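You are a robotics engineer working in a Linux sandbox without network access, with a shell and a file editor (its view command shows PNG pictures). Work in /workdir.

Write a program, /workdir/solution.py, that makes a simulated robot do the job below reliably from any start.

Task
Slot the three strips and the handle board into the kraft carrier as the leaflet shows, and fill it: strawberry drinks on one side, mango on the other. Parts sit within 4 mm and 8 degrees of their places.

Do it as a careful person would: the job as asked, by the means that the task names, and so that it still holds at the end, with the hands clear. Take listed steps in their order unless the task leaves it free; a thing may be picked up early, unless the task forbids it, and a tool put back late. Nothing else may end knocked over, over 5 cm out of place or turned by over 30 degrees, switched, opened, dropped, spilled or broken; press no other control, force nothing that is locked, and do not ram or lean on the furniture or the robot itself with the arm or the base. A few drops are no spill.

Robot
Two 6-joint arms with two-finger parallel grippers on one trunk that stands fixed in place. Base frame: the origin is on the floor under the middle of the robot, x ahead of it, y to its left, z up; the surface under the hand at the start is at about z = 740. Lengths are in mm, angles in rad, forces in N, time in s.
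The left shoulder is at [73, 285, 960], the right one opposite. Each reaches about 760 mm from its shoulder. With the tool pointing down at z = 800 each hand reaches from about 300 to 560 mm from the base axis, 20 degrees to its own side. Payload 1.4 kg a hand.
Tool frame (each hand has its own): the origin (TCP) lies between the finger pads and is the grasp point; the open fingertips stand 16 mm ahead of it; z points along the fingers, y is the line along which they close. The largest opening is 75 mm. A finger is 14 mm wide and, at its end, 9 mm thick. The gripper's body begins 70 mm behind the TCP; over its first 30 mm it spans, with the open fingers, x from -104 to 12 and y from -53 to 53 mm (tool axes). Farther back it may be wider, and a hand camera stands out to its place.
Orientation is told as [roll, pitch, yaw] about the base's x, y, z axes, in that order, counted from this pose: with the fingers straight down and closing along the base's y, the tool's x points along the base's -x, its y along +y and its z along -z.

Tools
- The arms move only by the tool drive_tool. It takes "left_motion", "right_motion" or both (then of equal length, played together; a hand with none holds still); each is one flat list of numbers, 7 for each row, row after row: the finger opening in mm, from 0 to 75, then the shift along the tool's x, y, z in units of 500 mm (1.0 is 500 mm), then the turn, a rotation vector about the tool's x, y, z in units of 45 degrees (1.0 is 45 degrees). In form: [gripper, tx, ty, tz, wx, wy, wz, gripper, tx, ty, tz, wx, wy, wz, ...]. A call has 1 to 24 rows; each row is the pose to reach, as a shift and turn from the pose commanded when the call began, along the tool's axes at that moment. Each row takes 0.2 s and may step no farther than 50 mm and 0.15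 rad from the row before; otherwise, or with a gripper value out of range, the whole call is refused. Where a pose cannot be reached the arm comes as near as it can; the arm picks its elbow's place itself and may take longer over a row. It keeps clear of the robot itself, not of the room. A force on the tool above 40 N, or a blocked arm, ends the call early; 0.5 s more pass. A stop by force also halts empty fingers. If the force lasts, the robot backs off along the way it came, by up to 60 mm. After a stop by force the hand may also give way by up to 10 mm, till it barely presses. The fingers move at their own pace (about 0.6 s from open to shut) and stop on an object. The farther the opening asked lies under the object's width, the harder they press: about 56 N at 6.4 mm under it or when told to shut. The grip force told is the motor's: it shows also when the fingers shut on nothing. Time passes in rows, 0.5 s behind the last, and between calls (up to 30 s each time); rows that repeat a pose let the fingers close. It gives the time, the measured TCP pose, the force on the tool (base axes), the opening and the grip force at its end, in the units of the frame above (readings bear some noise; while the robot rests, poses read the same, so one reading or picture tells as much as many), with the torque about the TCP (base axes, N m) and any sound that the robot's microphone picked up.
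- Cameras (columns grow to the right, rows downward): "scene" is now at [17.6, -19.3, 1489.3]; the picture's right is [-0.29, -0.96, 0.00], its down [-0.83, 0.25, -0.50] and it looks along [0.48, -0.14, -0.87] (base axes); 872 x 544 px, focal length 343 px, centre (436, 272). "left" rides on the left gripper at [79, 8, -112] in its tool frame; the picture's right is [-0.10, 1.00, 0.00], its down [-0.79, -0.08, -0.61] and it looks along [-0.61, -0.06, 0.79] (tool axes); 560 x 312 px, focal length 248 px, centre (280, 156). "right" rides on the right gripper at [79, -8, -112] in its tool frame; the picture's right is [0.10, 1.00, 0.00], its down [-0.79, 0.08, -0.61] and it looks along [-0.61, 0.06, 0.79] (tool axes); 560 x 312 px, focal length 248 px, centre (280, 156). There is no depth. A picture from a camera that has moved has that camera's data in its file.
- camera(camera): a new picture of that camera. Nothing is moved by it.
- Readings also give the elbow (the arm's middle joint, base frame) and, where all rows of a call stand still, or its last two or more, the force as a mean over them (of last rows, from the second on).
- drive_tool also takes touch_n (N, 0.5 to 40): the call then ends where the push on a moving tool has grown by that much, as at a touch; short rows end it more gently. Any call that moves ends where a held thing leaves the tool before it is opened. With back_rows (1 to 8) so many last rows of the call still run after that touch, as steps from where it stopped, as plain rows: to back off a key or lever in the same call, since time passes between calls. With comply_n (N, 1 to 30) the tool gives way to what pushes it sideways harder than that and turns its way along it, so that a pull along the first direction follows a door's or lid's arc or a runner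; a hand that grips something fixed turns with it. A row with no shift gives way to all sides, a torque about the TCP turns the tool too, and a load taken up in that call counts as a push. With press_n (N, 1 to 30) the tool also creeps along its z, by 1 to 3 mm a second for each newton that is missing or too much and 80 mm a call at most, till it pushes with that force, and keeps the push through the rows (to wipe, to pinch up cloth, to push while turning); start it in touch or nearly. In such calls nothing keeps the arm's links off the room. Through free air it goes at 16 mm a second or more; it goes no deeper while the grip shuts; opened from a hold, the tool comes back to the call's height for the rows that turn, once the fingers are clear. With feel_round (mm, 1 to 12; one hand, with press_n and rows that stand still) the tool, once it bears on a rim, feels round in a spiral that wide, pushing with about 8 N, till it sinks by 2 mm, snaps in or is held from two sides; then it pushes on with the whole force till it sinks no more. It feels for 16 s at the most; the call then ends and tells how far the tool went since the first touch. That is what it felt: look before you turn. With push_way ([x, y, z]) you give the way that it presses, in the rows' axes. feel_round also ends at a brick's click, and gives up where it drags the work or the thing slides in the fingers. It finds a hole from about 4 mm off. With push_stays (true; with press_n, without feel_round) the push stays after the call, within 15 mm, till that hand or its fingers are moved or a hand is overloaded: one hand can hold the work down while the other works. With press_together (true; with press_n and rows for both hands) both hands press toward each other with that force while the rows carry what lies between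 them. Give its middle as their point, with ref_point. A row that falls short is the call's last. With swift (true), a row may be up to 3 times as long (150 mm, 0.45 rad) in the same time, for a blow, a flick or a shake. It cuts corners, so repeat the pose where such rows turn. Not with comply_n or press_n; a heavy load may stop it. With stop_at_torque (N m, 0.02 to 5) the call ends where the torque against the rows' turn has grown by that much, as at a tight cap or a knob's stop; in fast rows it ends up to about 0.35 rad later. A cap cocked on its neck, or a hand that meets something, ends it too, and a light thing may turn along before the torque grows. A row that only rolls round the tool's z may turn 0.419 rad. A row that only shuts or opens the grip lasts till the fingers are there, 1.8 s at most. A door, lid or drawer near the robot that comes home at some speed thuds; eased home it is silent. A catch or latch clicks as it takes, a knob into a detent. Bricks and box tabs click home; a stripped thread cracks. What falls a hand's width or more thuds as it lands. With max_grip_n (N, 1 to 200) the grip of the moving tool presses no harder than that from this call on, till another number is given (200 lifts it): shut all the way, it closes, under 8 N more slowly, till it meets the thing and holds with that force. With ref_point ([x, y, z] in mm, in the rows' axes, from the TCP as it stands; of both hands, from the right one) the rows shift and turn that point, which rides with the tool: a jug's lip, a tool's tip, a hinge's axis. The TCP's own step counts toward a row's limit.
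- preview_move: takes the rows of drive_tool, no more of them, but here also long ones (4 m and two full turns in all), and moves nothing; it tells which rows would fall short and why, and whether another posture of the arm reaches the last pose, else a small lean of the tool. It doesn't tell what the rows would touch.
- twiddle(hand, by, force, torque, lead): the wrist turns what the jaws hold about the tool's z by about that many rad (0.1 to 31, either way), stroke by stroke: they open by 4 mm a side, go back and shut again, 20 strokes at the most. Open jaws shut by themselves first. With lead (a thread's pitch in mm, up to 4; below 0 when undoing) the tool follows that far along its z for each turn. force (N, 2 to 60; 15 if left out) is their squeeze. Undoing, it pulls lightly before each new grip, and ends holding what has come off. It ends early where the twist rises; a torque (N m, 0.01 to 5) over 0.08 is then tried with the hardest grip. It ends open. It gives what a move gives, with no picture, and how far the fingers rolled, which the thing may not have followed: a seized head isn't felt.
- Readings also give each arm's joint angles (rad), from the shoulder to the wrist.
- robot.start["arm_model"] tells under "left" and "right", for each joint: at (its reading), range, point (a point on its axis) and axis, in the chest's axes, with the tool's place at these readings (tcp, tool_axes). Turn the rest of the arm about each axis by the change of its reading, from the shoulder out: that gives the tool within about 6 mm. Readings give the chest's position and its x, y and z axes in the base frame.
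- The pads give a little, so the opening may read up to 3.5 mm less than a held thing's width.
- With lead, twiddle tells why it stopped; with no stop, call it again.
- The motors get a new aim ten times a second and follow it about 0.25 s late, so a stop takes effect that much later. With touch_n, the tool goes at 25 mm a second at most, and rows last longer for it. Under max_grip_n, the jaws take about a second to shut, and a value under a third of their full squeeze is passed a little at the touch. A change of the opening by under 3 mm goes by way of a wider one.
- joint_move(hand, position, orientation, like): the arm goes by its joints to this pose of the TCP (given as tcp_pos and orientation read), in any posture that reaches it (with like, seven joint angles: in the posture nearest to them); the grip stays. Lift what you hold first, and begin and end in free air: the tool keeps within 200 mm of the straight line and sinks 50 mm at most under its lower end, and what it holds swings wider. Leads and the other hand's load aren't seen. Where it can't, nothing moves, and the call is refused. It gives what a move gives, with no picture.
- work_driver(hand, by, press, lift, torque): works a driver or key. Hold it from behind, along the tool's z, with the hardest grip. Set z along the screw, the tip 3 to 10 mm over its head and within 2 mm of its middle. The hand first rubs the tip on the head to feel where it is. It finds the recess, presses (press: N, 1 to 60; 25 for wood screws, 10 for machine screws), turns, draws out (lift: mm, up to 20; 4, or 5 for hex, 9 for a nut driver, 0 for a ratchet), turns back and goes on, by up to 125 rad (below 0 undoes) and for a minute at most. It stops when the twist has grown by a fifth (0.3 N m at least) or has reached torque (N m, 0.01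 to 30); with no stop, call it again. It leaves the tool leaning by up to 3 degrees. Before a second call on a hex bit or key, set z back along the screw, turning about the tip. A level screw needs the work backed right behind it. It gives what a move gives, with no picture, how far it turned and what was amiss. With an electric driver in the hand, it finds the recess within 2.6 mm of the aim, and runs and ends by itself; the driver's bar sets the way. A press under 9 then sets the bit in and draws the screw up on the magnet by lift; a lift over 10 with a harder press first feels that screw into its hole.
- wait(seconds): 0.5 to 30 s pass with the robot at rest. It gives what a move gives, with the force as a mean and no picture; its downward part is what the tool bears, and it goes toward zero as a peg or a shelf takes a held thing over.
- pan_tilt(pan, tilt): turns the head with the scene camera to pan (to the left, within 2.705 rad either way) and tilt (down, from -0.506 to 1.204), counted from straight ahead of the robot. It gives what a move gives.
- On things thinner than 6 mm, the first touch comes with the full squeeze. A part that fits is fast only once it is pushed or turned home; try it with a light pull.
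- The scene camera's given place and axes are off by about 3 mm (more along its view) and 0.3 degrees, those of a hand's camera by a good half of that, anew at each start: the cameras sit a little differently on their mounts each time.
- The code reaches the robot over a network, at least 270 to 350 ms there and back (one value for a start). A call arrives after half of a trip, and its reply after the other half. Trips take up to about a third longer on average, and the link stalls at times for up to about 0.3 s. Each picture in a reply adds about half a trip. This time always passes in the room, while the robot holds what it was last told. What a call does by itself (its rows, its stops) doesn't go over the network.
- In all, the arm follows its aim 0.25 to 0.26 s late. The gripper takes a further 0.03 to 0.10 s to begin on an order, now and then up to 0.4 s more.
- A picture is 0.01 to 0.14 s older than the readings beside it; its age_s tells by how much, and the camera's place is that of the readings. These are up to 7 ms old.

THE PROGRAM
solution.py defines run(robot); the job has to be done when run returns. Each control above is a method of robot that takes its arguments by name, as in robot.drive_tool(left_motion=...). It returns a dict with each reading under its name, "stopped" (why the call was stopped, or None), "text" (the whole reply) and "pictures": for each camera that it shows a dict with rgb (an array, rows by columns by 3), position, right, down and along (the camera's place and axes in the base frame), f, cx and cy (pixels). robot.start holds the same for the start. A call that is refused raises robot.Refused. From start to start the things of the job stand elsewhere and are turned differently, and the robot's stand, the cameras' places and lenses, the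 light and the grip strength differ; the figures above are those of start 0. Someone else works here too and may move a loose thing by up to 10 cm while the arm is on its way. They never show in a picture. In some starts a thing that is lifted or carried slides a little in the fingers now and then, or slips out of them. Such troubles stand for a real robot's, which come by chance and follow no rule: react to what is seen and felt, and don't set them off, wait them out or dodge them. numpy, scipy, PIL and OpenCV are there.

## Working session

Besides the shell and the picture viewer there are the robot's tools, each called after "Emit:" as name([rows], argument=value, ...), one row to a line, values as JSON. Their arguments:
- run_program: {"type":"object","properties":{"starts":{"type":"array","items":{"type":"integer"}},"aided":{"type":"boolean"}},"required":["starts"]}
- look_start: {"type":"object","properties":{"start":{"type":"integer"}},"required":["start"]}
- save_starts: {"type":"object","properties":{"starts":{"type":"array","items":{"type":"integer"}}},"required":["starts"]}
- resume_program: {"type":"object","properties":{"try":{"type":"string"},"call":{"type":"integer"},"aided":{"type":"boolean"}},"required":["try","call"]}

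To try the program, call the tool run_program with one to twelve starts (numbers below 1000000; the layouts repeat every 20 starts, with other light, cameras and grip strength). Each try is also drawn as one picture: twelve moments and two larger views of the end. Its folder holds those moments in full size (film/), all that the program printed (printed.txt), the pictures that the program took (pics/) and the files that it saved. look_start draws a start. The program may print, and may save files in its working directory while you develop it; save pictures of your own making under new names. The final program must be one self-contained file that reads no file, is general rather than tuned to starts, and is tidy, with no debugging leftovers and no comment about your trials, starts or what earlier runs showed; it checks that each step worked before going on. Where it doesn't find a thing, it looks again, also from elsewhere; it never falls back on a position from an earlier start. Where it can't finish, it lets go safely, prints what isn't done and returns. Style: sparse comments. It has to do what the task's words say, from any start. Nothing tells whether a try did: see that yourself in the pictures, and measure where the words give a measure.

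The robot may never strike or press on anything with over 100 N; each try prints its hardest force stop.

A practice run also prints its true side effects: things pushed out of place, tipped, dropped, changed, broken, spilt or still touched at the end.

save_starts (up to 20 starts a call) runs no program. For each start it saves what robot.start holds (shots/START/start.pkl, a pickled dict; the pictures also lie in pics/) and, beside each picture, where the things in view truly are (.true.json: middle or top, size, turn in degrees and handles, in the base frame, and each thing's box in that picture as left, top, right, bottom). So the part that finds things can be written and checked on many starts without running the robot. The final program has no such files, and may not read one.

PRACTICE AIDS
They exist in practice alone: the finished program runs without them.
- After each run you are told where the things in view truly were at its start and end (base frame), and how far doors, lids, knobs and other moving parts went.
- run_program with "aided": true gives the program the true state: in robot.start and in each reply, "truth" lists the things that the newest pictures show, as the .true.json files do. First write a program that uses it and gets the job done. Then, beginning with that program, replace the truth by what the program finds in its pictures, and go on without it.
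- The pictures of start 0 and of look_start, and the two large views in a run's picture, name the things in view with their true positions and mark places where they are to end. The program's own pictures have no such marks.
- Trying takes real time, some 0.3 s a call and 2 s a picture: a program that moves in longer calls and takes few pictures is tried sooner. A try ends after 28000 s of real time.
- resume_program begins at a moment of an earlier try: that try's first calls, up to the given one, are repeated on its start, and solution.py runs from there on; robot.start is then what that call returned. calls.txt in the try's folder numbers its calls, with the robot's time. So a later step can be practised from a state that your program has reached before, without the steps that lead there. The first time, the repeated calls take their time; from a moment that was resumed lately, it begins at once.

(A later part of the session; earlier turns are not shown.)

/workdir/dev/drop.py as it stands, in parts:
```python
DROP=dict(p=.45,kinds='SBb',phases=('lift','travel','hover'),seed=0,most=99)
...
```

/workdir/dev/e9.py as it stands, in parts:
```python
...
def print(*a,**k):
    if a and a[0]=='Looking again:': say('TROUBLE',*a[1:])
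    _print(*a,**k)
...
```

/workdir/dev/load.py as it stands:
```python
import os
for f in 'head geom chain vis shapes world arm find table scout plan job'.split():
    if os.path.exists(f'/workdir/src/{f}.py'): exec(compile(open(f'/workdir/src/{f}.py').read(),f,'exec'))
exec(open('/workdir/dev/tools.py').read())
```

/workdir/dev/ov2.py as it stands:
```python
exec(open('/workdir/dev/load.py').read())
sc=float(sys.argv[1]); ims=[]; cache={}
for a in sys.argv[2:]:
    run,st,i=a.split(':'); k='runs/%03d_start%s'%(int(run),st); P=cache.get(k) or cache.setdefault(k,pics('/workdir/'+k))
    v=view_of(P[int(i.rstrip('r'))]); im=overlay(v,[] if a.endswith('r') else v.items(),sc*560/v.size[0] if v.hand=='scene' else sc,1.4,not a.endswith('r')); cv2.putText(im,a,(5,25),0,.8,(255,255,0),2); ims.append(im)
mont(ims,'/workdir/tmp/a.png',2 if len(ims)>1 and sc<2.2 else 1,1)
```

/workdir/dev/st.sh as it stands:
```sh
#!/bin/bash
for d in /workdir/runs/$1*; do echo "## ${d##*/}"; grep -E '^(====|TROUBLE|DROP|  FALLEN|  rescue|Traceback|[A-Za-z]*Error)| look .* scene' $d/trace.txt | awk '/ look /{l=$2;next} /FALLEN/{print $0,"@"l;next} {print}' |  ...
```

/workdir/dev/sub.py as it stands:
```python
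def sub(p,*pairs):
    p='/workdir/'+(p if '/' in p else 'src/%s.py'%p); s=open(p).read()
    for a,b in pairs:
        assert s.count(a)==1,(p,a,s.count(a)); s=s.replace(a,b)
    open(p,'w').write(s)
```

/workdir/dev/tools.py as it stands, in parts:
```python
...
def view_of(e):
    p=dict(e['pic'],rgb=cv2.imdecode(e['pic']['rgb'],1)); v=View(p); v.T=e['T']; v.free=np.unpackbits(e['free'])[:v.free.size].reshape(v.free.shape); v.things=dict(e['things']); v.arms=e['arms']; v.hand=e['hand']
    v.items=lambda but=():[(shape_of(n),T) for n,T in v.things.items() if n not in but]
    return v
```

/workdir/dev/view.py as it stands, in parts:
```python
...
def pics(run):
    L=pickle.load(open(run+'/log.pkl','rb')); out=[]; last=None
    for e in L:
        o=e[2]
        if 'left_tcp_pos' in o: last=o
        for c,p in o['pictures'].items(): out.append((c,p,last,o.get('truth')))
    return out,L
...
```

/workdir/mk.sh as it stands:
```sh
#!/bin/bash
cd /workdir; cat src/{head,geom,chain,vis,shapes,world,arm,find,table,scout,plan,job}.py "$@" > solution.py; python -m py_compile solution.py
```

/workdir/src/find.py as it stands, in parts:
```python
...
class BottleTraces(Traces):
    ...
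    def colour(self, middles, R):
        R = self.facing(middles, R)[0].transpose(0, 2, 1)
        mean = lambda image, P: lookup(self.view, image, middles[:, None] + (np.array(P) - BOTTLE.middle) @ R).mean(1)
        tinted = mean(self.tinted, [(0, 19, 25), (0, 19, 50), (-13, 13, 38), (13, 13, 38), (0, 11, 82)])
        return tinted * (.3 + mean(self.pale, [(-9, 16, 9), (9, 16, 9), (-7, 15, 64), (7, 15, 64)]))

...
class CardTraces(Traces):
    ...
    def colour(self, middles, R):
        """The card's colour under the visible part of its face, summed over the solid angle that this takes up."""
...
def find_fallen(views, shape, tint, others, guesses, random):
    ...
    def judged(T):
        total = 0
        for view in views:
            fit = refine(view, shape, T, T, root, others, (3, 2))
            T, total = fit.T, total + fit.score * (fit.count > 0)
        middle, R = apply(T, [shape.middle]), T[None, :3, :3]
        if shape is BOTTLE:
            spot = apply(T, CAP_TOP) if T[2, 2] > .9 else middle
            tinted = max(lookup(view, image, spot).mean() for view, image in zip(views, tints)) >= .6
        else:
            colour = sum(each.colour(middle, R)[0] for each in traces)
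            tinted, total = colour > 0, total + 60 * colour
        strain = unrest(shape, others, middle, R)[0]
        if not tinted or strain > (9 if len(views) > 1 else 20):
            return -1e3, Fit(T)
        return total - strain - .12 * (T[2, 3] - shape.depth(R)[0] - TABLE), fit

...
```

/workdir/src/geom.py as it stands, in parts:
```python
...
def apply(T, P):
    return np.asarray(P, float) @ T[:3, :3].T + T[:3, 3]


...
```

View /workdir/runs/036_start39/film.png

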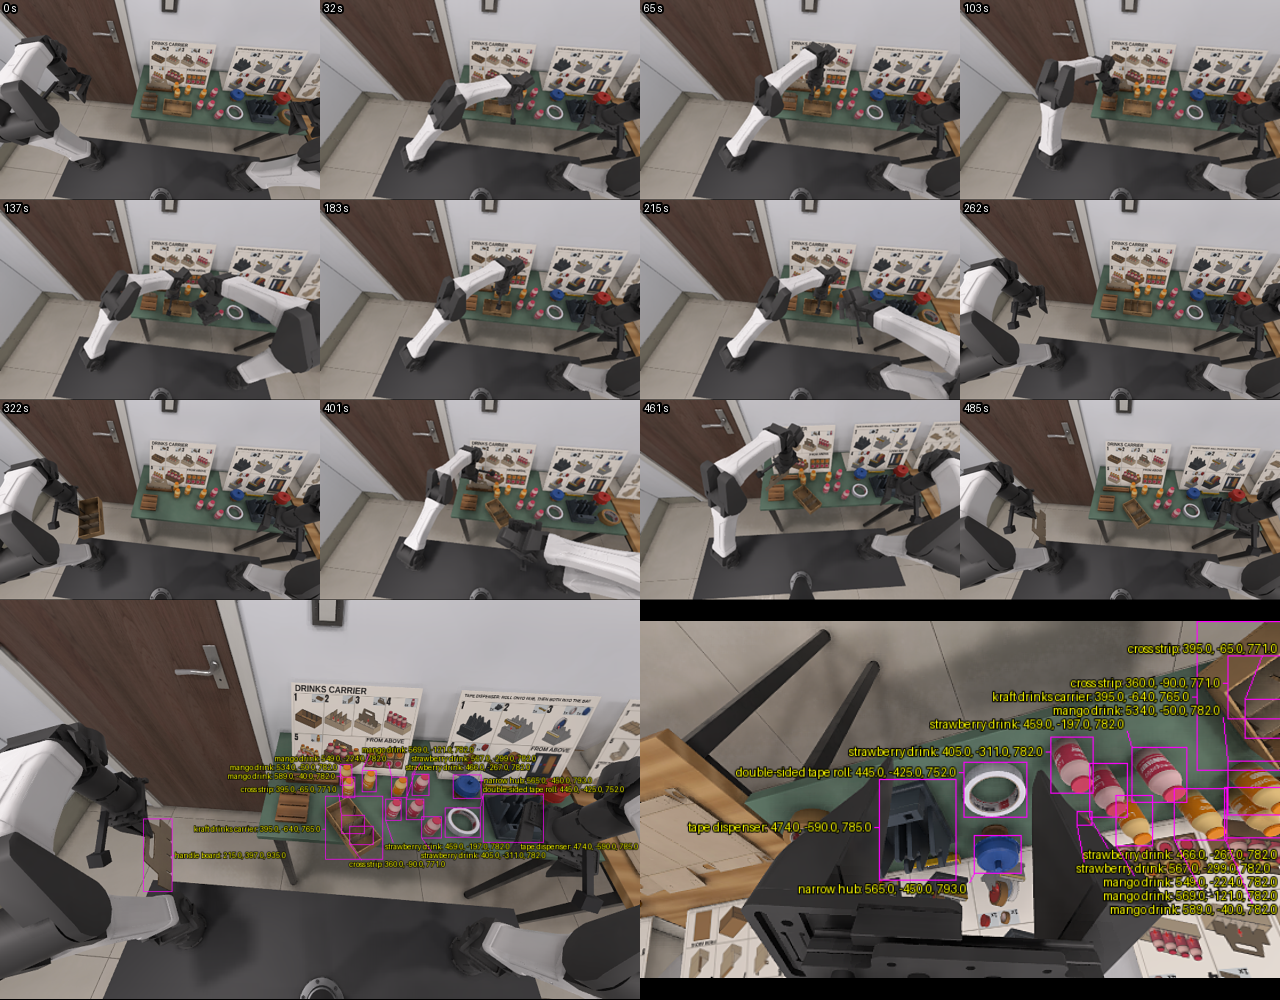

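```bash
cd /workdir; grep -v -E '^     [sm][0-3] ' runs/036_start39/trace.txt | cut -c1-150 | head -170
```

```text
CHECKPOINT 111 cpu 1
  rescue 5.4 left [-21.3  11.9  27. ]
==== PICK strip0 left span 54.0 at [-21.3  11.9  27. ] z [ 0.3  0.  -1. ] y [-0.7  0.7 -0.2]
 travel left [407.3 139.4 824.5] yaw 48 tilt 13 miss 2.7
 look 0 left call 113
     locate ok 0.61/368 [0.35 0.04 -0.65 | 0.1 -0.0 0.1]
     strip0 FAIL 0.12/57 0.16/61 
TROUBLE a thing is not where it was
CHECKPOINT 113 cpu 3
  jaws left 71.0 -> 71.3
  slide left [405.8 138.6 896.9] err [ 0.6  0.6 -1.4] 0.1° F [-0.6, -0.1, -0.6] w 71.3
  jaws right 75.0 -> 75.0
 travel left [235. 410. 985.] yaw 23 tilt 6 miss 0.6
 travel right [ 235. -410.  985.] yaw -23 tilt 6 miss 3.3
 look 1 scene call 119
     carrier ok 0.74/118 [0.35 -0.75 0.03 | -0.0 0.0 -0.0]
     rack ok 0.84/39 [0.80 0.32 -0.12 | -0.0 -0.0 0.1]
     stand ok 0.76/69 [0.50 0.72 0.10 | -0.0 0.0 -0.0]
  FALLEN STRIP card 1 [ 426.3 -141.8  792.2] axis [0.8 0.1 0.6] 0.96/19 truth off 88 cpu 4
 travel right [ 449.  -237.3  904.9] yaw 5 tilt 7 miss 3.4
 look 2 right call 121
     locate ok 0.80/705 [0.06 -0.12 -0.02 | 0.0 0.0 0.0]
     strip1 none 0.64/6 
     strip2 none 0.60/52 
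     carrier ok 0.79/200 0.79/200 [0.01 0.07 -1.17 | -0.1 -0.1 0.1]
  FALLEN STRIP card 2 [487.1 -94.4 780.3] axis [-0.5 -0.2  0.8] 0.84/53 truth off 66 cpu 6
     strip0 ok 0.83/59 0.81/47 [0.99 -0.04 -0.72 | -0.1 2.9 -0.0]
CHECKPOINT 121 cpu 20
  rescue 12.4 left [-23.2   0.   51.5]
==== PICK strip0 left span 2.5 at [-23.2   0.   51.5] z [ 0.5  0.  -0.9] y [ 0.9 -0.   0.5]
 travel right [ 235. -410.  985.] yaw -23 tilt 6 miss 1.6
 travel left [445.1 -77.4 852. ] yaw -91 tilt -1 miss 2.0
 look 3 left call 125
     locate ok 0.73/522 [0.02 -0.14 0.16 | 0.0 -0.0 0.0]
     strip0 ok 0.79/54 0.85/45 0.80/54 [-0.66 -0.60 -1.12 | -1.0 0.1 -0.1]
     strip1 none 0.85/11 
     strip2 none 0.59/68 
     carrier ok 0.71/221 [0.54 -0.71 1.20 | -0.1 -0.2 -0.1]
  slide left [465.7 -77.  817.6] err [0.4 2.4 0.1] 0.5° F [-2.8, 3.6, -0.5] w 22.2
 look 4 left call 127
     strip0 ok 0.33/34 0.72/64 0.68/44 [-3.82 -1.19 -3.64 | -2.9 -2.5 -0.6]
     strip1 none 0.59/81 
     strip2 ok 0.69/79 0.70/78 [-0.29 -0.43 -0.14 | 0.2 -0.1 -0.0]
     carrier ok 0.66/327 [-0.23 -0.25 0.41 | -0.0 -0.1 0.0]
  slide left [475.9 -71.2 800.9] err [ 0.  -0.3  1.9] 0.1° F [-1.4, 2.2, 0.2] w 22.2
  slide left [475.9 -71.2 800.9] err [ 0.4 -0.4 -0.6] 0.2° F [0.3, -0.3, -1.0] w 22.2
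  jaws left 0 -> 3.7
  slide left [476.9 -72.3 879.7] err [ 0.3 -0.7 -1.4] 0.4° F [-2.8, 2.6, -0.8] w 1.7
 look 5 left call 132
     strip0 ok 0.50/25 0.61/25 [0.08 0.01 -0.06 | -0.0 -0.0 -0.1]
CHECKPOINT 132 cpu 24
==== ASIDE strip0 left
 travel left [235. 410. 985.] yaw 23 tilt 6 miss 2.3
 look 6 scene call 135
     carrier none 0.36/68 
     rack ok 0.84/39 [0.16 0.04 -0.07 | -0.0 -0.0 0.0]
     stand ok 0.74/64 [0.05 0.08 0.06 | -0.0 0.0 0.0]
 travel left [377.8 -13.5 844.6] yaw 36 tilt 13 miss 0.6
 look 7 left call 137
     locate ok 0.54/318 [0.22 -0.22 -0.31 | 0.0 -0.0 0.1]
     rack none 0.60/47 
     strip0 ok 0.48/25 0.60/26 [-0.37 0.01 0.09 | 0.1 0.2 0.0]
  slide left [378.  -13.3 802.4] err [-0.2 -2.5  8. ] 0.7° F [-0.2, 0.8, 3.4] w 1.9
  slide left [378.  -13.3 792.4] err [ 2.8 -3.6 11.7] 1.2° F [-0.3, 0.2, 6.6] w 1.7
  slide left [380.7 -16.8 804.2] err [ 0.  -0.2  0.5] 0.0° F [-1.2, 2.2, 4.1] w 1.7
  jaws left 22.0 -> 21.7
  slide left [380.7 -17.3 875. ] err [ 1.2  0.2 -6.5] 0.4° F [0.6, -1.3, -0.2] w 21.7
CHECKPOINT 142 cpu 36
TROUBLE the next part is not to be seen, or out of reach
CHECKPOINT 142 cpu 36
  jaws left 22.0 -> 21.7
  slide left [382.  -17.2 938.4] err [-0.4  0.9 -1.3] 0.2° F [-1.4, 2.0, -0.9] w 21.7
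  jaws right 75.0 -> 75.0
 travel left [235. 410. 985.] yaw 23 tilt 6 miss 1.4
 look 8 scene call 147
     carrier ok 0.70/120 0.70/120 [-0.09 -0.02 -0.02 | 0.0 -0.0 -0.0]
     rack ok 0.84/39 [0.00 0.02 -0.06 | -0.0 -0.0 -0.0]
     stand ok 0.76/69 [0.08 0.02 0.06 | -0.0 0.0 -0.1]
  FALLEN STRIP card 1 [358.1 -86.2 785.8] axis [ 0.8 -0.3 -0.6] 0.58/19 truth off 15 cpu 2
 travel right [ 242.1 -167.4  912.6] yaw -7 tilt 50 miss 3.3
 look 9 right call 150
     locate ok 0.73/652 [-0.31 -0.04 -0.04 | -0.0 0.0 -0.1]
     strip1 none 0.52/31 
     strip2 none 0.51/42 
     carrier none 0.63/178 
  FALLEN STRIP card 2 [365.7 -88.5 772.2] axis [-0. -0.  1.] 0.61/44 truth off 6 cpu 5
     strip0 ok 0.62/44 0.62/43 [0.09 0.40 0.18 | 2.1 -0.0 -0.3]
CHECKPOINT 150 cpu 48
  rescue 9.5 left [-17.9  -1.9 105.2]
==== PICK board left span 2.5 at [-17.9  -1.9 105.2] z [ 0.3  0.1 -1. ] y [-1.   0.  -0.3]
 travel left [579.1 103.8 902.1] yaw 88 tilt 8 miss 3.3
 look 10 left call 152
     locate ok 0.74/252 [-0.27 1.02 -1.90 | 0.2 -0.2 -0.1]
     board ok 0.87/93 0.87/94 [-0.45 -0.12 1.22 | 0.2 0.1 -0.1]
     stand ok 0.78/136 0.79/136 [0.12 -0.01 0.24 | 0.0 0.0 0.0]
     rack ok 0.69/117 [-1.69 0.32 -1.65 | -0.1 0.0 0.0]
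  slide left [588.7 105.1 864.6] err [-0.8  1.9 -3.2] 0.7° F [-3.8, 0.4, -0.2] w 21.7
  slide left [588.7 105.1 864.6] err [ 0.2  1.  -4.8] 0.2° F [0.1, -0.9, -0.9] w 21.7
  slide left [588.7 105.1 864.6] err [1.5 0.5 2.2] 0.1° F [-2.1, 0.1, -1.7] w 21.7
  slide left [588.7 105.1 864.6] err [-0.7  0.3 -0.5] 0.1° F [4.2, -1.8, 0.4] w 21.7
 look 11 left call 157
     board ok 0.84/115 0.85/115 [0.91 -0.05 1.72 | 0.2 0.1 0.0]
     stand ok 0.78/167 0.78/168 [0.15 -0.09 0.39 | 0.0 0.0 -0.0]
     rack none 0.59/115 
  slide left [592.6 104.6 849.2] err [ 1.1 -1.   3.9] 0.7° F [-0.8, 0.5, 0.8] w 21.7
  slide left [592.6 104.6 849.2] err [-0.5 -0.5 -2.5] 0.4° F [1.6, -1.3, 0.6] w 21.7
  slide left [592.6 104.6 849.2] err [-0.8  0.9 -3.1] 0.5° F [3.7, -0.9, 0.9] w 21.7
  slide left [592.6 104.6 849.2] err [-1.2 -0.  -3.2] 0.4° F [4.5, -1.5, 0.0] w 21.7
  jaws left 0 -> 2.1
  slide left [578.9 105.8 898.7] err [ -3.5  -1.2 -52.2] 4.4° F [-0.5, 0.2, -12.5] w 1.4
 look 12 left call 164
     board ok 0.72/56 0.84/56 0.85/53 [-3.09 -0.29 -3.22 | -0.8 1.9 0.4]
CHECKPOINT 164 cpu 52
==== ASIDE board left
TROUBLE the left arm finds no free way to [235. 410. 985.]
CHECKPOINT 164 cpu 56
  jaws left 0.0 -> 1.4
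  slide left [574.9 104.8 858.9] err [-0.9  0.1 -9.9] 0.7° F [-1.3, -0.8, -14.2] w 1.3
  slide left [574.9 104.8 858.9] err [-0.3  1.7  1.8] 0.7° F [-2.3, 1.5, -2.2] w 1.3
  jaws right 75.0 -> 75.0
 travel left [235. 410. 985.] yaw 23 tilt 6 miss 23.2
 travel right [ 235. -410.  985.] yaw -23 tilt 6 miss 1.1
 look 13 scene call 173
     carrier ok 0.67/133 [0.08 -0.14 -0.01 | 0.0 -0.0 0.0]
     rack ok 0.84/39 [0.36 0.14 -0.05 | -0.0 -0.0 0.1]
     stand ok 0.91/34 [0.51 0.01 -0.01 | -0.0 -0.0 -0.1]
CHECKPOINT 173 cpu 60
==== ASIDE board left
 look 14 scene call 174
     carrier ok 0.67/133 [-0.01 -0.00 -0.01 | 0.0 -0.0 0.0]
     rack ok 0.84/39 [0.07 0.03 -0.05 | -0.0 -0.0 -0.0]
     stand ok 0.91/34 [0.40 0.04 -0.02 | -0.0 -0.0 -0.1]
TROUBLE there is no spot to put a part down on
CHECKPOINT 174 cpu 71
  jaws left 0.0 -> 1.3
  jaws right 75.0 -> 75.0
 look 15 scene call 178
     carrier ok 0.68/131 [-0.39 0.06 0.09 | 0.0 0.0 0.1]
     rack ok 0.82/39 [0.45 0.20 -0.07 | -0.0 -0.0 -0.1]
     stand ok 0.89/34 [0.21 0.33 -0.05 | -0.0 -0.0 -0.1]
 travel right [425.5   7.5 932.8] yaw -41 tilt 8 miss 5.2
 look 16 right call 180
     fingers ok 0.88/68 [0.04 -0.01 -0.37 | -0.0 -0.0 0.1]
     locate ok 0.72/806 [-0.20 -0.59 0.53 | -0.0 -0.0 -0.1]
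     strip0 ok 0.73/48 0.73/48 [-0.51 -0.25 -1.21 | -2.6 0.1 -0.4]
     strip1 FAIL 0.12/37 
     strip2 ok 0.71/44 [0.83 0.12 0.25 | 0.1 0.0 0.2]
     carrier ok 0.73/357 [-0.00 -0.24 0.68 | -0.2 0.0 -0.1]
     stand ok 0.90/68 [-0.17 0.10 -0.08 | -0.0 -0.0 0.1]
 travel right [ 235. -410.  985.] yaw -23 tilt 6 miss 1.3
 travel left [449.7  83.6 975.9] yaw -47 tilt 10 miss 4.3
 look 17 left call 183
     locate ok 0.79/722 [-0.18 0.44 -0.33 | -0.1 -0.0 -0.0]
     strip0 ok 0.80/40 0.80/39 [-0.33 0.18 -0.56 | 0.0 0.1 -0.0]
     strip1 FAIL 0.18/33 
     strip2 ok 0.67/36 [0.16 0.24 0.14 | -0.1 -0.0 -0.0]
     carrier ok 0.76/294 [0.09 0.21 -0.19 | 0.0 -0.1 0.0]
CHECKPOINT 183 cpu 79
==== ASIDE board left
 travel left [235. 410. 985.] yaw 23 tilt 6 miss 1.0
 look 18 scene call 185
     carrier ok 0.69/132 [-0.03 0.15 0.04 | 0.0 -0.0 0.0]
     rack ok 0.82/39 [0.01 0.06 -0.03 | -0.0 0.0 0.0]
     stand ok 0.90/34 [0.19 0.28 -0.04 | -0.0 -0.0 -0.0]
TROUBLE there is no spot to put a part down on
CHECKPOINT 185 cpu 85
  jaws left 0.0 -> 1.3
  jaws right 75.0 -> 75.0
 look 19 scene call 189
     carrier ok 0.69/133 [0.44 0.17 -0.04 | 0.0 -0.0 0.0]
```

```bash
cd /workdir; cat dev/h5.py dev/h3.py; python dev/ov2.py 2 036:39:2 036:39:3
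```

```text
exec(open('/workdir/dev/load.py').read())
d=glob.glob('/workdir/runs/%s*'%sys.argv[1])[0]; P=pics(d); f=pickle.load(open(d+'/falls.pkl','rb'))[int(sys.argv[2])]; ims=[]
sh=globals()[f['shape']]; others=[(globals()[k],T) for k,T in f['others']]
views=[view_of(P[i]) for i in f['looks']]
for v,T in zip(views,f['Ts']): v.T=T
tr=[CardTraces(v,sh,'card',others) for v in views]
poses=likely_poses(tr[:1]+tr[1:][-2:],np.random.default_rng(0))
for T in poses[:8]:
    m,R=apply(T,[sh.middle]),T[None,:3,:3]
    print(m[0].round(),T[:3,2],'col',np.array([t.colour(m,R)[0] for t in tr]),'edge',np.array([t.likeness(m,R)[0]-t.colour(m,R)[0] for t in tr]),'unrest %.1f'%unrest(sh,others,m,R)[0])
fit=find_fallen(views,sh,'card',others,f['guesses'],np.random.default_rng(0)); print(apply(fit.T,sh.middle),fit.T[:3,2],fit.share,fit.count)
for v,t in list(zip(views,tr))[-3:]:
    a=overlay(v,[(sh,poses[0])],1,1.2); b=overlay(v,[(sh,fit.T)],1,1.2); e=cv2.resize(np.clip(128+120*t.evidence,0,255).astype(np.uint8),tuple(v.size),interpolation=cv2.INTER_NEAREST)[...,None].repeat(3,2)
    if v.hand=='scene':
        c=v.pixels(apply(poses[0],sh.middle)).astype(int); a,b,e=[cv2.resize(x[max(c[1]-52,0):c[1]+52,max(c[0]-93,0):c[0]+93],(560,312),interpolation=cv2.INTER_CUBIC) for x in (a,b,e)]
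    ims+=[a,b,e]
mont(ims,'/workdir/tmp/a.png',3,1)
for T in f['guesses']:
    m,R=apply(T,[sh.middle]),T[None,:3,:3]; root = carry(pose(-sh.middle)) * sigmas(1.5, 1.5, 1.5, 2, 2, 2)
    print('guess',m[0].round(),'col',np.array([t.colour(m,R)[0] for t in tr]),'unrest %.1f'%unrest(sh,others,m,R)[0],[(round(x.share,2),x.count) for x in (refine(v,sh,T,T,root,others,(3,2)) for v in views)])
exec(open('/workdir/dev/load.py').read())
for d in sorted(glob.glob('/workdir/runs/%s*'%sys.argv[1])):
    P=pics(d); F=pickle.load(open(d+'/falls.pkl','rb'))
    for n,f in enumerate(F):
        if sys.argv[2:] and n not in eval(sys.argv[2]): continue
        views=[view_of(P[i]) for i in f['looks']]
        for v,T in zip(views,f['Ts']): v.T=T
        sh=globals()[f['shape']]; others=[(globals()[k],T) for k,T in f['others']]; t0=time.time()
        fit=find_fallen(views,sh,f['tint'].replace('brown','card'),others,f['guesses'],np.random.default_rng(0)); m=apply(fit.T,sh.middle)
        want={'BOTTLE':f['tint'],'STRIP':'cross strip','BOARD':'handle board'}[f['shape']]
        tr=[t for i in f['looks'] for t in P[i]['truth'] or [] if t['name'].startswith(want)]; t=min(tr,key=lambda t:np.linalg.norm(m-t['centre'])) if tr else dict(centre=[0,0,0],tilt=0)
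        print(n,f['shape'],f['tint'][:1],f['looks'],m.round(),'%.2f/%d'%(fit.share,fit.count),'off',(m-t['centre']).round(),'tilt',t['tilt'],'%.0fs'%(time.time()-t0),flush=True)
```

```bash
cd /workdir; python dev/h5.py 036 1
```

```text
[ 606. -155.  771.] [ 0.1  -1.   -0.01] col [-0.02 -0.04] edge [0.15 0.06] unrest 0.8
[476. -22. 800.] [-0.08 -0.99  0.1 ] col [0.01 0.  ] edge [0.04 0.09] unrest 0.0
[487. -35. 780.] [ 0.13 -0.97 -0.21] col [0.01 0.  ] edge [0.05 0.07] unrest 0.0
[489. -52. 781.] [-0.15  0.97  0.22] col [0.01 0.  ] edge [0.05 0.08] unrest 0.0
[486. -18. 780.] [-0.48 -0.01  0.88] col [ 0.01 -0.  ] edge [0.03 0.09] unrest 0.0
[491. -97. 776.] [ 0.05  1.   -0.03] col [0. 0.] edge [0.04 0.08] unrest 0.0
[487. -97. 781.] [-0.28 -0.84  0.46] col [0.01 0.01] edge [0.05 0.05] unrest 0.0
[484. -87. 787.] [-0.57 -0.09  0.82] col [ 0.01 -0.01] edge [0.04 0.07] unrest 0.0
[487.54 -52.   780.31] [-0.12  0.97  0.22] 0.845667467527214 46
guess [423. 138. 771.] col [-0.36  0.  ] unrest 0.0 [(np.float64(0.13), 16), (0.0, 0)]
guess [468. 139. 771.] col [-0.37  0.  ] unrest 0.0 [(np.float64(0.13), 16), (0.0, 0)]
guess [513. 139. 771.] col [-0.28  0.  ] unrest 0.0 [(np.float64(0.12), 16), (0.0, 0)]
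guess [438. -97. 771.] col [-0.08 -0.33] unrest 0.0 [(np.float64(0.24), 14), (np.float64(0.15), 65)]
guess [ 426. -142.  792.] col [ 0.02 -0.57] unrest 0.0 [(np.float64(0.96), 19), (np.float64(0.19), 86)]
```

View /workdir/tmp/a.png

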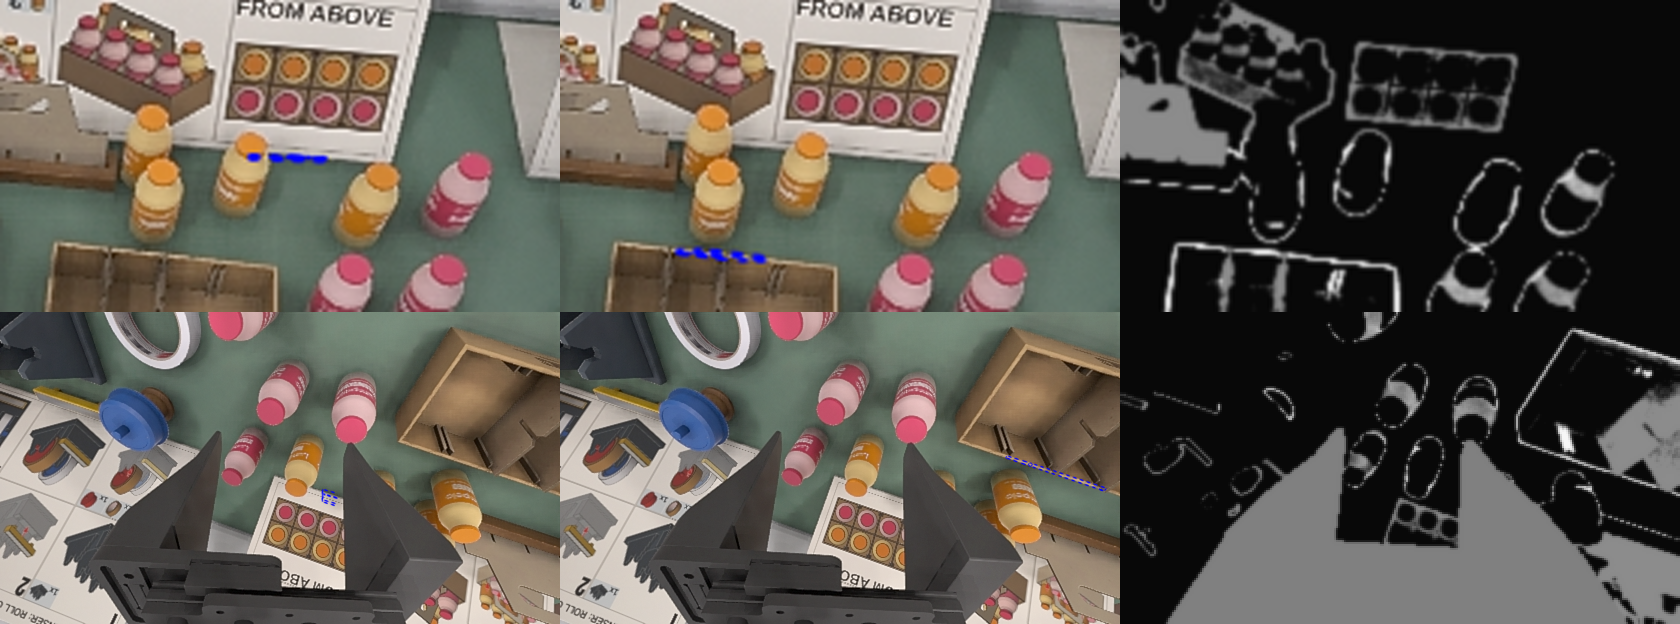

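```bash
cd /workdir; cat > tmp/d3.py <<'E'
exec(open('/workdir/dev/load.py').read())
for d in sorted(glob.glob('/workdir/runs/0[23]*')):
    if not os.path.exists(d+'/falls.pkl') or not os.path.exists(d+'/pics.pkl'): continue
    F=pickle.load(open(d+'/falls.pkl','rb')); P=None; out=[]
    for n,f in enumerate(F):
        if f['shape']=='BOTTLE' or len(f['looks'])<2 or 'Ts' not in f: continue
        P=P or pics(d)
        views=[view_of(P[i]) for i in f['looks']]
        for v,T in zip(views,f['Ts']): v.T=T
        sh=globals()[f['shape']]; others=[(globals()[k],T) for k,T in f['others']]
        m,R=apply(f['T'],[sh.middle]),f['T'][None,:3,:3]
        want={'STRIP':'cross strip','BOARD':'handle board'}[f['shape']]
        near=min([np.linalg.norm(m[0]-t['centre']) for i in f['looks'] for t in P[i]['truth'] or [] if t['name'].startswith(want)]+[999])
        out.append('%s%d:%s off%.0f'%(f['shape'][0],n,','.join('%.2f'%CardTraces(v,sh,'card',others).colour(m,R)[0] for v in views),near))
    if out: print(d[-11:],' | '.join(out),flush=True)
E
python tmp/d3.py
```

```text
025_start27 S1:-0.04,0.00 off27 | S2:-0.31,0.00,0.00 off51 | S3:-0.28,0.00,0.00,-0.06 off51 | S4:-0.08,-0.05,0.00,0.00,-0.00 off444 | S6:-0.06,0.00 off391 | S7:-0.10,0.00,-0.01 off141 | S8:-0.12,0.00,-0.01,0.00 off140 | S9:-0.47,0.00,-0.02,-0.13,-0.01 off91 | S11:-0.09,0.00 off385 | S12:-0.04,0.00,-0.00 off420 | S13:-0.07,0.00,0.00,0.00 off398 | S14:-0.07,-0.61,0.00,0.00,-0.10 off158
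027_start27 S1:-0.33,-0.31 off64 | S2:-0.22,-0.23,-0.31 off101 | S3:-0.19,-0.21,-0.30,-0.24 off101 | S5:-0.57,-0.72 off15 | S6:-0.56,-0.76,-0.44 off28 | S7:-0.23,0.00,-0.19,-0.46 off53 | S8:-0.29,0.00,-0.22,-0.45,-0.16 off53 | S9:-0.19,0.00,-0.17,-0.47,-0.23,-0.40 off56 | S10:-0.32,0.00,-0.25,-0.21,-0.19,-0.33,-0.28 off60
028_start27 S1:0.65,0.37 off3
030_start27 S1:0.07,0.38 off5 | S2:-0.04,0.48,0.44 off16
031_start29 S1:0.15,0.71 off4
032_start30 S1:0.69,0.80 off3
032_start31 S1:0.59,0.80 off3
033_start32 B1:0.45,0.35 off2
033_start33 B1:0.32,0.38 off16 | B2:0.32,0.32,0.40 off16 | B3:0.40,0.36,0.35,0.30 off47 | B4:0.31,0.34,0.34,0.34,0.20 off59 | B5:0.38,0.29,0.34,0.29,0.30,0.33 off11 | B7:0.38,0.44 off51 | B8:0.33,0.45,0.32 off15 | B9:0.37,0.41,0.34,0.17 off48 | B10:0.35,0.43,0.34,0.16,0.34 off55 | B11:0.41,0.41,0.36,0.16,0.34,0.26 off54 | B13:0.27,0.42 off15 | B14:0.41,0.37,0.47 off59 | B15:0.34,0.32,0.44,0.02 off57 | B16:0.20,0.17,0.28,0.05,0.06 off35 | B17:0.35,0.30,0.44,0.06,0.16,0.11 off15
033_start34 B1:0.34,0.22 off9
033_start35 B1:0.17,0.23 off7
034_start32 B1:0.44,0.82 off3
035_start36 B1:0.24,0.33 off6
035_start37 S1:0.44,0.43 off9 | S2:0.45,0.42,0.53 off8 | S4:0.19,0.01 off13 | S5:0.15,0.00,0.48 off12 | S6:0.17,0.00,0.46,0.44 off12 | S8:0.17,-0.00 off10 | S9:0.17,-0.00,0.46 off12 | S11:0.17,0.20 off11 | S12:0.17,0.18,0.31 off11 | S14:0.18,0.05 off14 | S15:0.14,0.05,0.16 off10 | S16:0.17,0.04,0.15,0.29 off12
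035_start39 S1:0.64,0.83 off3
036_start39 S1:0.01,0.00 off66 | S3:0.23,0.06 off6
```

```bash
cd /workdir; python - <<'E'
exec(open('dev/sub.py').read())
sub('find',("tinted, total = colour > 0, total + 60 * colour","tinted, total = colour > .08 * (len(views) > 1), total + 60 * colour"))
E
cat > dev/cfg.py <<E
DROP.update(p=.5,kinds='b',phases=('travel','lift'),when=(.15,.9),most=3); MOST=5
E
dev/mk
```

```text
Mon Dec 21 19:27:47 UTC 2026
```

Emit:
run_program(starts=[38], aided=true)

```text
start 38: the program ran to its end; ended at 915 s after 426 calls; force stops 0; side effects: none; picture: runs/037_start38/film.png
truly, at the start (base frame, mm): kraft drinks carrier middle [300.0, -39.0, 765.0], turned -103.0 degrees; cross strip middle [270.0, 135.0, 771.0], turned -90.0 degrees; cross strip middle [315.0, 135.0, 771.0], turned -90.0 degrees; cross strip middle [360.0, 135.0, 771.0], turned -90.0 degrees; handle board middle [437.0, 80.0, 798.0], turned -90.0 degrees; strawberry drink middle [272.0, -176.0, 782.0], turned -86.0 degrees; strawberry drink middle [323.0, -258.0, 782.0], turned -56.0 degrees; strawberry drink middle [416.0, -176.0, 782.0], turned 146.0 degrees; strawberry drink middle [418.0, -105.0, 782.0], turned 157.0 degrees; mango drink middle [332.0, -188.0, 782.0], turned -106.0 degrees; mango drink middle [406.0, -250.0, 782.0], turned 18.0 degrees; mango drink middle [513.0, -299.0, 782.0], turned -127.0 degrees; mango drink middle [396.0, -314.0, 782.0], turned -174.0 degrees; double-sided tape roll middle [295.0, -425.0, 752.0], turned -90.0 degrees; narrow hub middle [415.0, -450.0, 793.0], turned -90.0 degrees; leaflet middle [564.0, -20.0, 873.0], turned -92.0 degrees
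truly, at the end (base frame, mm): kraft drinks carrier middle [299.0, -42.0, 765.0], turned -103.0 degrees; cross strip middle [309.0, 0.0, 771.0], turned -13.0 degrees; cross strip middle [299.0, -42.0, 771.0], turned -13.0 degrees; cross strip middle [289.0, -84.0, 771.0], turned -13.0 degrees; handle board middle [298.0, -42.0, 798.0], turned -103.0 degrees; strawberry drink middle [282.0, -16.0, 786.0], turned 41.0 degrees; strawberry drink middle [272.0, -59.0, 786.0], turned 91.0 degrees; strawberry drink middle [263.0, -100.0, 786.0], turned 159.0 degrees; strawberry drink middle [293.0, 27.0, 786.0], turned 149.0 degrees; mango drink middle [317.0, -67.0, 786.0], turned -37.0 degrees; mango drink middle [336.0, 15.0, 786.0], turned 15.0 degrees; mango drink middle [307.0, -109.0, 786.0], turned -80.0 degrees; mango drink middle [325.0, -26.0, 786.0], turned 174.0 degrees; double-sided tape roll middle [295.0, -425.0, 752.0], turned -90.0 degrees; narrow hub middle [415.0, -450.0, 793.0], turned -90.0 degrees; tape dispenser middle [324.0, -590.0, 785.0], turned -90.0 degrees
truly, parts that move: light switch rocker turns from -7 (shut) to 7 (open) degrees: 7 at the start, 7 to 7 on the way, 7 at the end
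inject lift call 251
Looking again: a part slipped out of the fingers
inject travel call 266
Looking again: a part slipped out of the fingers
inject lift call 313
Looking again: a part slipped out of the fingers
The carrier is built and filled.
seated 12 cpu 226
```

```bash
cd /workdir; ./dev/st.sh 037
```

```text
## 037_start38
PICK strip0 l; INSERT strip0 l; PICK strip1 l; INSERT strip1 l; PICK strip2 l; INSERT strip2 l; PICK board l; INSERT board l; PICK s1 l; INSERT s1 l; PICK s3 r; INSERT s3 r; PICK s0 r; INSERT s0 r; PICK s2 r; INSERT s2 r; PICK m1 r; DROP (('lift'), 0.49463349615468255) 3 8
TROUBLE a part slipped out of the fingers
PICK m2 r; INSERT m2 r; DROP (('travel'), 0.7899118252544872) 11 15
TROUBLE a part slipped out of the fingers
 FALLEN BOTTLE mango 1 [ 422.4 -122.1 767.8] axis [ 1. 0.1 -0. ] 0.92/31 truth off 13 cpu 2 @80
 FALLEN BOTTLE mango 2 [ 426.7 -123.4 760.2] axis [ 1. 0.1 -0. ] 0.89/76 truth off 10 cpu 4 @80
PICK m1 r; INSERT m1 r; PICK m3 r; DROP (('lift'), 0.6341484852190683) 5 8
TROUBLE a part slipped out of the fingers
PICK m3 r; INSERT m3 r; PICK m0 r; INSERT m0 r;  rescue -4.1 right [ 3.6 2.2 37.2]
PICK m2 r; ASIDE m2 right
 rescue 7.8 right [ 7.3 6.9 87.4]
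PICK m2 r; INSERT m2 r; 
```

```bash
cd /workdir; ./mk.sh; python - <<'E'
import ast,re,collections
s=open('solution.py').read(); t=ast.parse(s)
words=collections.Counter(re.findall(r'[A-Za-z_]\w*',s))
names=set()
for n in ast.walk(t):
    if isinstance(n,(ast.FunctionDef,ast.ClassDef)): names.add(n.name)
    if isinstance(n,ast.Name) and isinstance(n.ctx,ast.Store): names.add(n.id)
    if isinstance(n,ast.Attribute) and isinstance(n.ctx,ast.Store): names.add(n.attr)
print([n for n in names if words[n]<2])
for f in ast.walk(t):
    if isinstance(f,ast.FunctionDef):
        loads={n.id for n in ast.walk(f) if isinstance(n,ast.Name) and isinstance(n.ctx,ast.Load)}
        st={n.id for n in ast.walk(f) if isinstance(n,ast.Name) and isinstance(n.ctx,ast.Store)}|{a.arg for a in f.args.args}
        u=st-loads-{'_','self'}
        if u: print(f.name,u)
attrs={n.attr for n in ast.walk(t) if isinstance(n,ast.Attribute) and isinstance(n.ctx,ast.Store)}-{n.attr for n in ast.walk(t) if isinstance(n,ast.Attribute) and isinstance(n.ctx,ast.Load)}
print(attrs)
E
awk 'length>120{print FILENAME":"FNR": "length}' src/*.py | tr '\n' ' '; python -m pyflakes solution.py 2>&1 | head
```

```text
['run']
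edges {'eye'}
set()
src/find.py:52: 131 src/find.py:213: 127 src/job.py:306: 121 src/plan.py:72: 132 src/plan.py:125: 124 src/plan.py:168: 122 src/plan.py:224: 124 src/plan.py:241: 133 src/scout.py:48: 122 src/scout.py:121: 125 src/scout.py:138: 129 src/scout.py:153: 123 src/shapes.py:109: 123 src/shapes.py:201: 125 src/table.py:22: 123 src/table.py:70: 122 src/table.py:129: 125 src/table.py:197: 138 src/table.py:234: 124 src/vis.py:135: 121 src/vis.py:164: 124 src/vis.py:168: 126 
python3.13: No module named pyflakes
```

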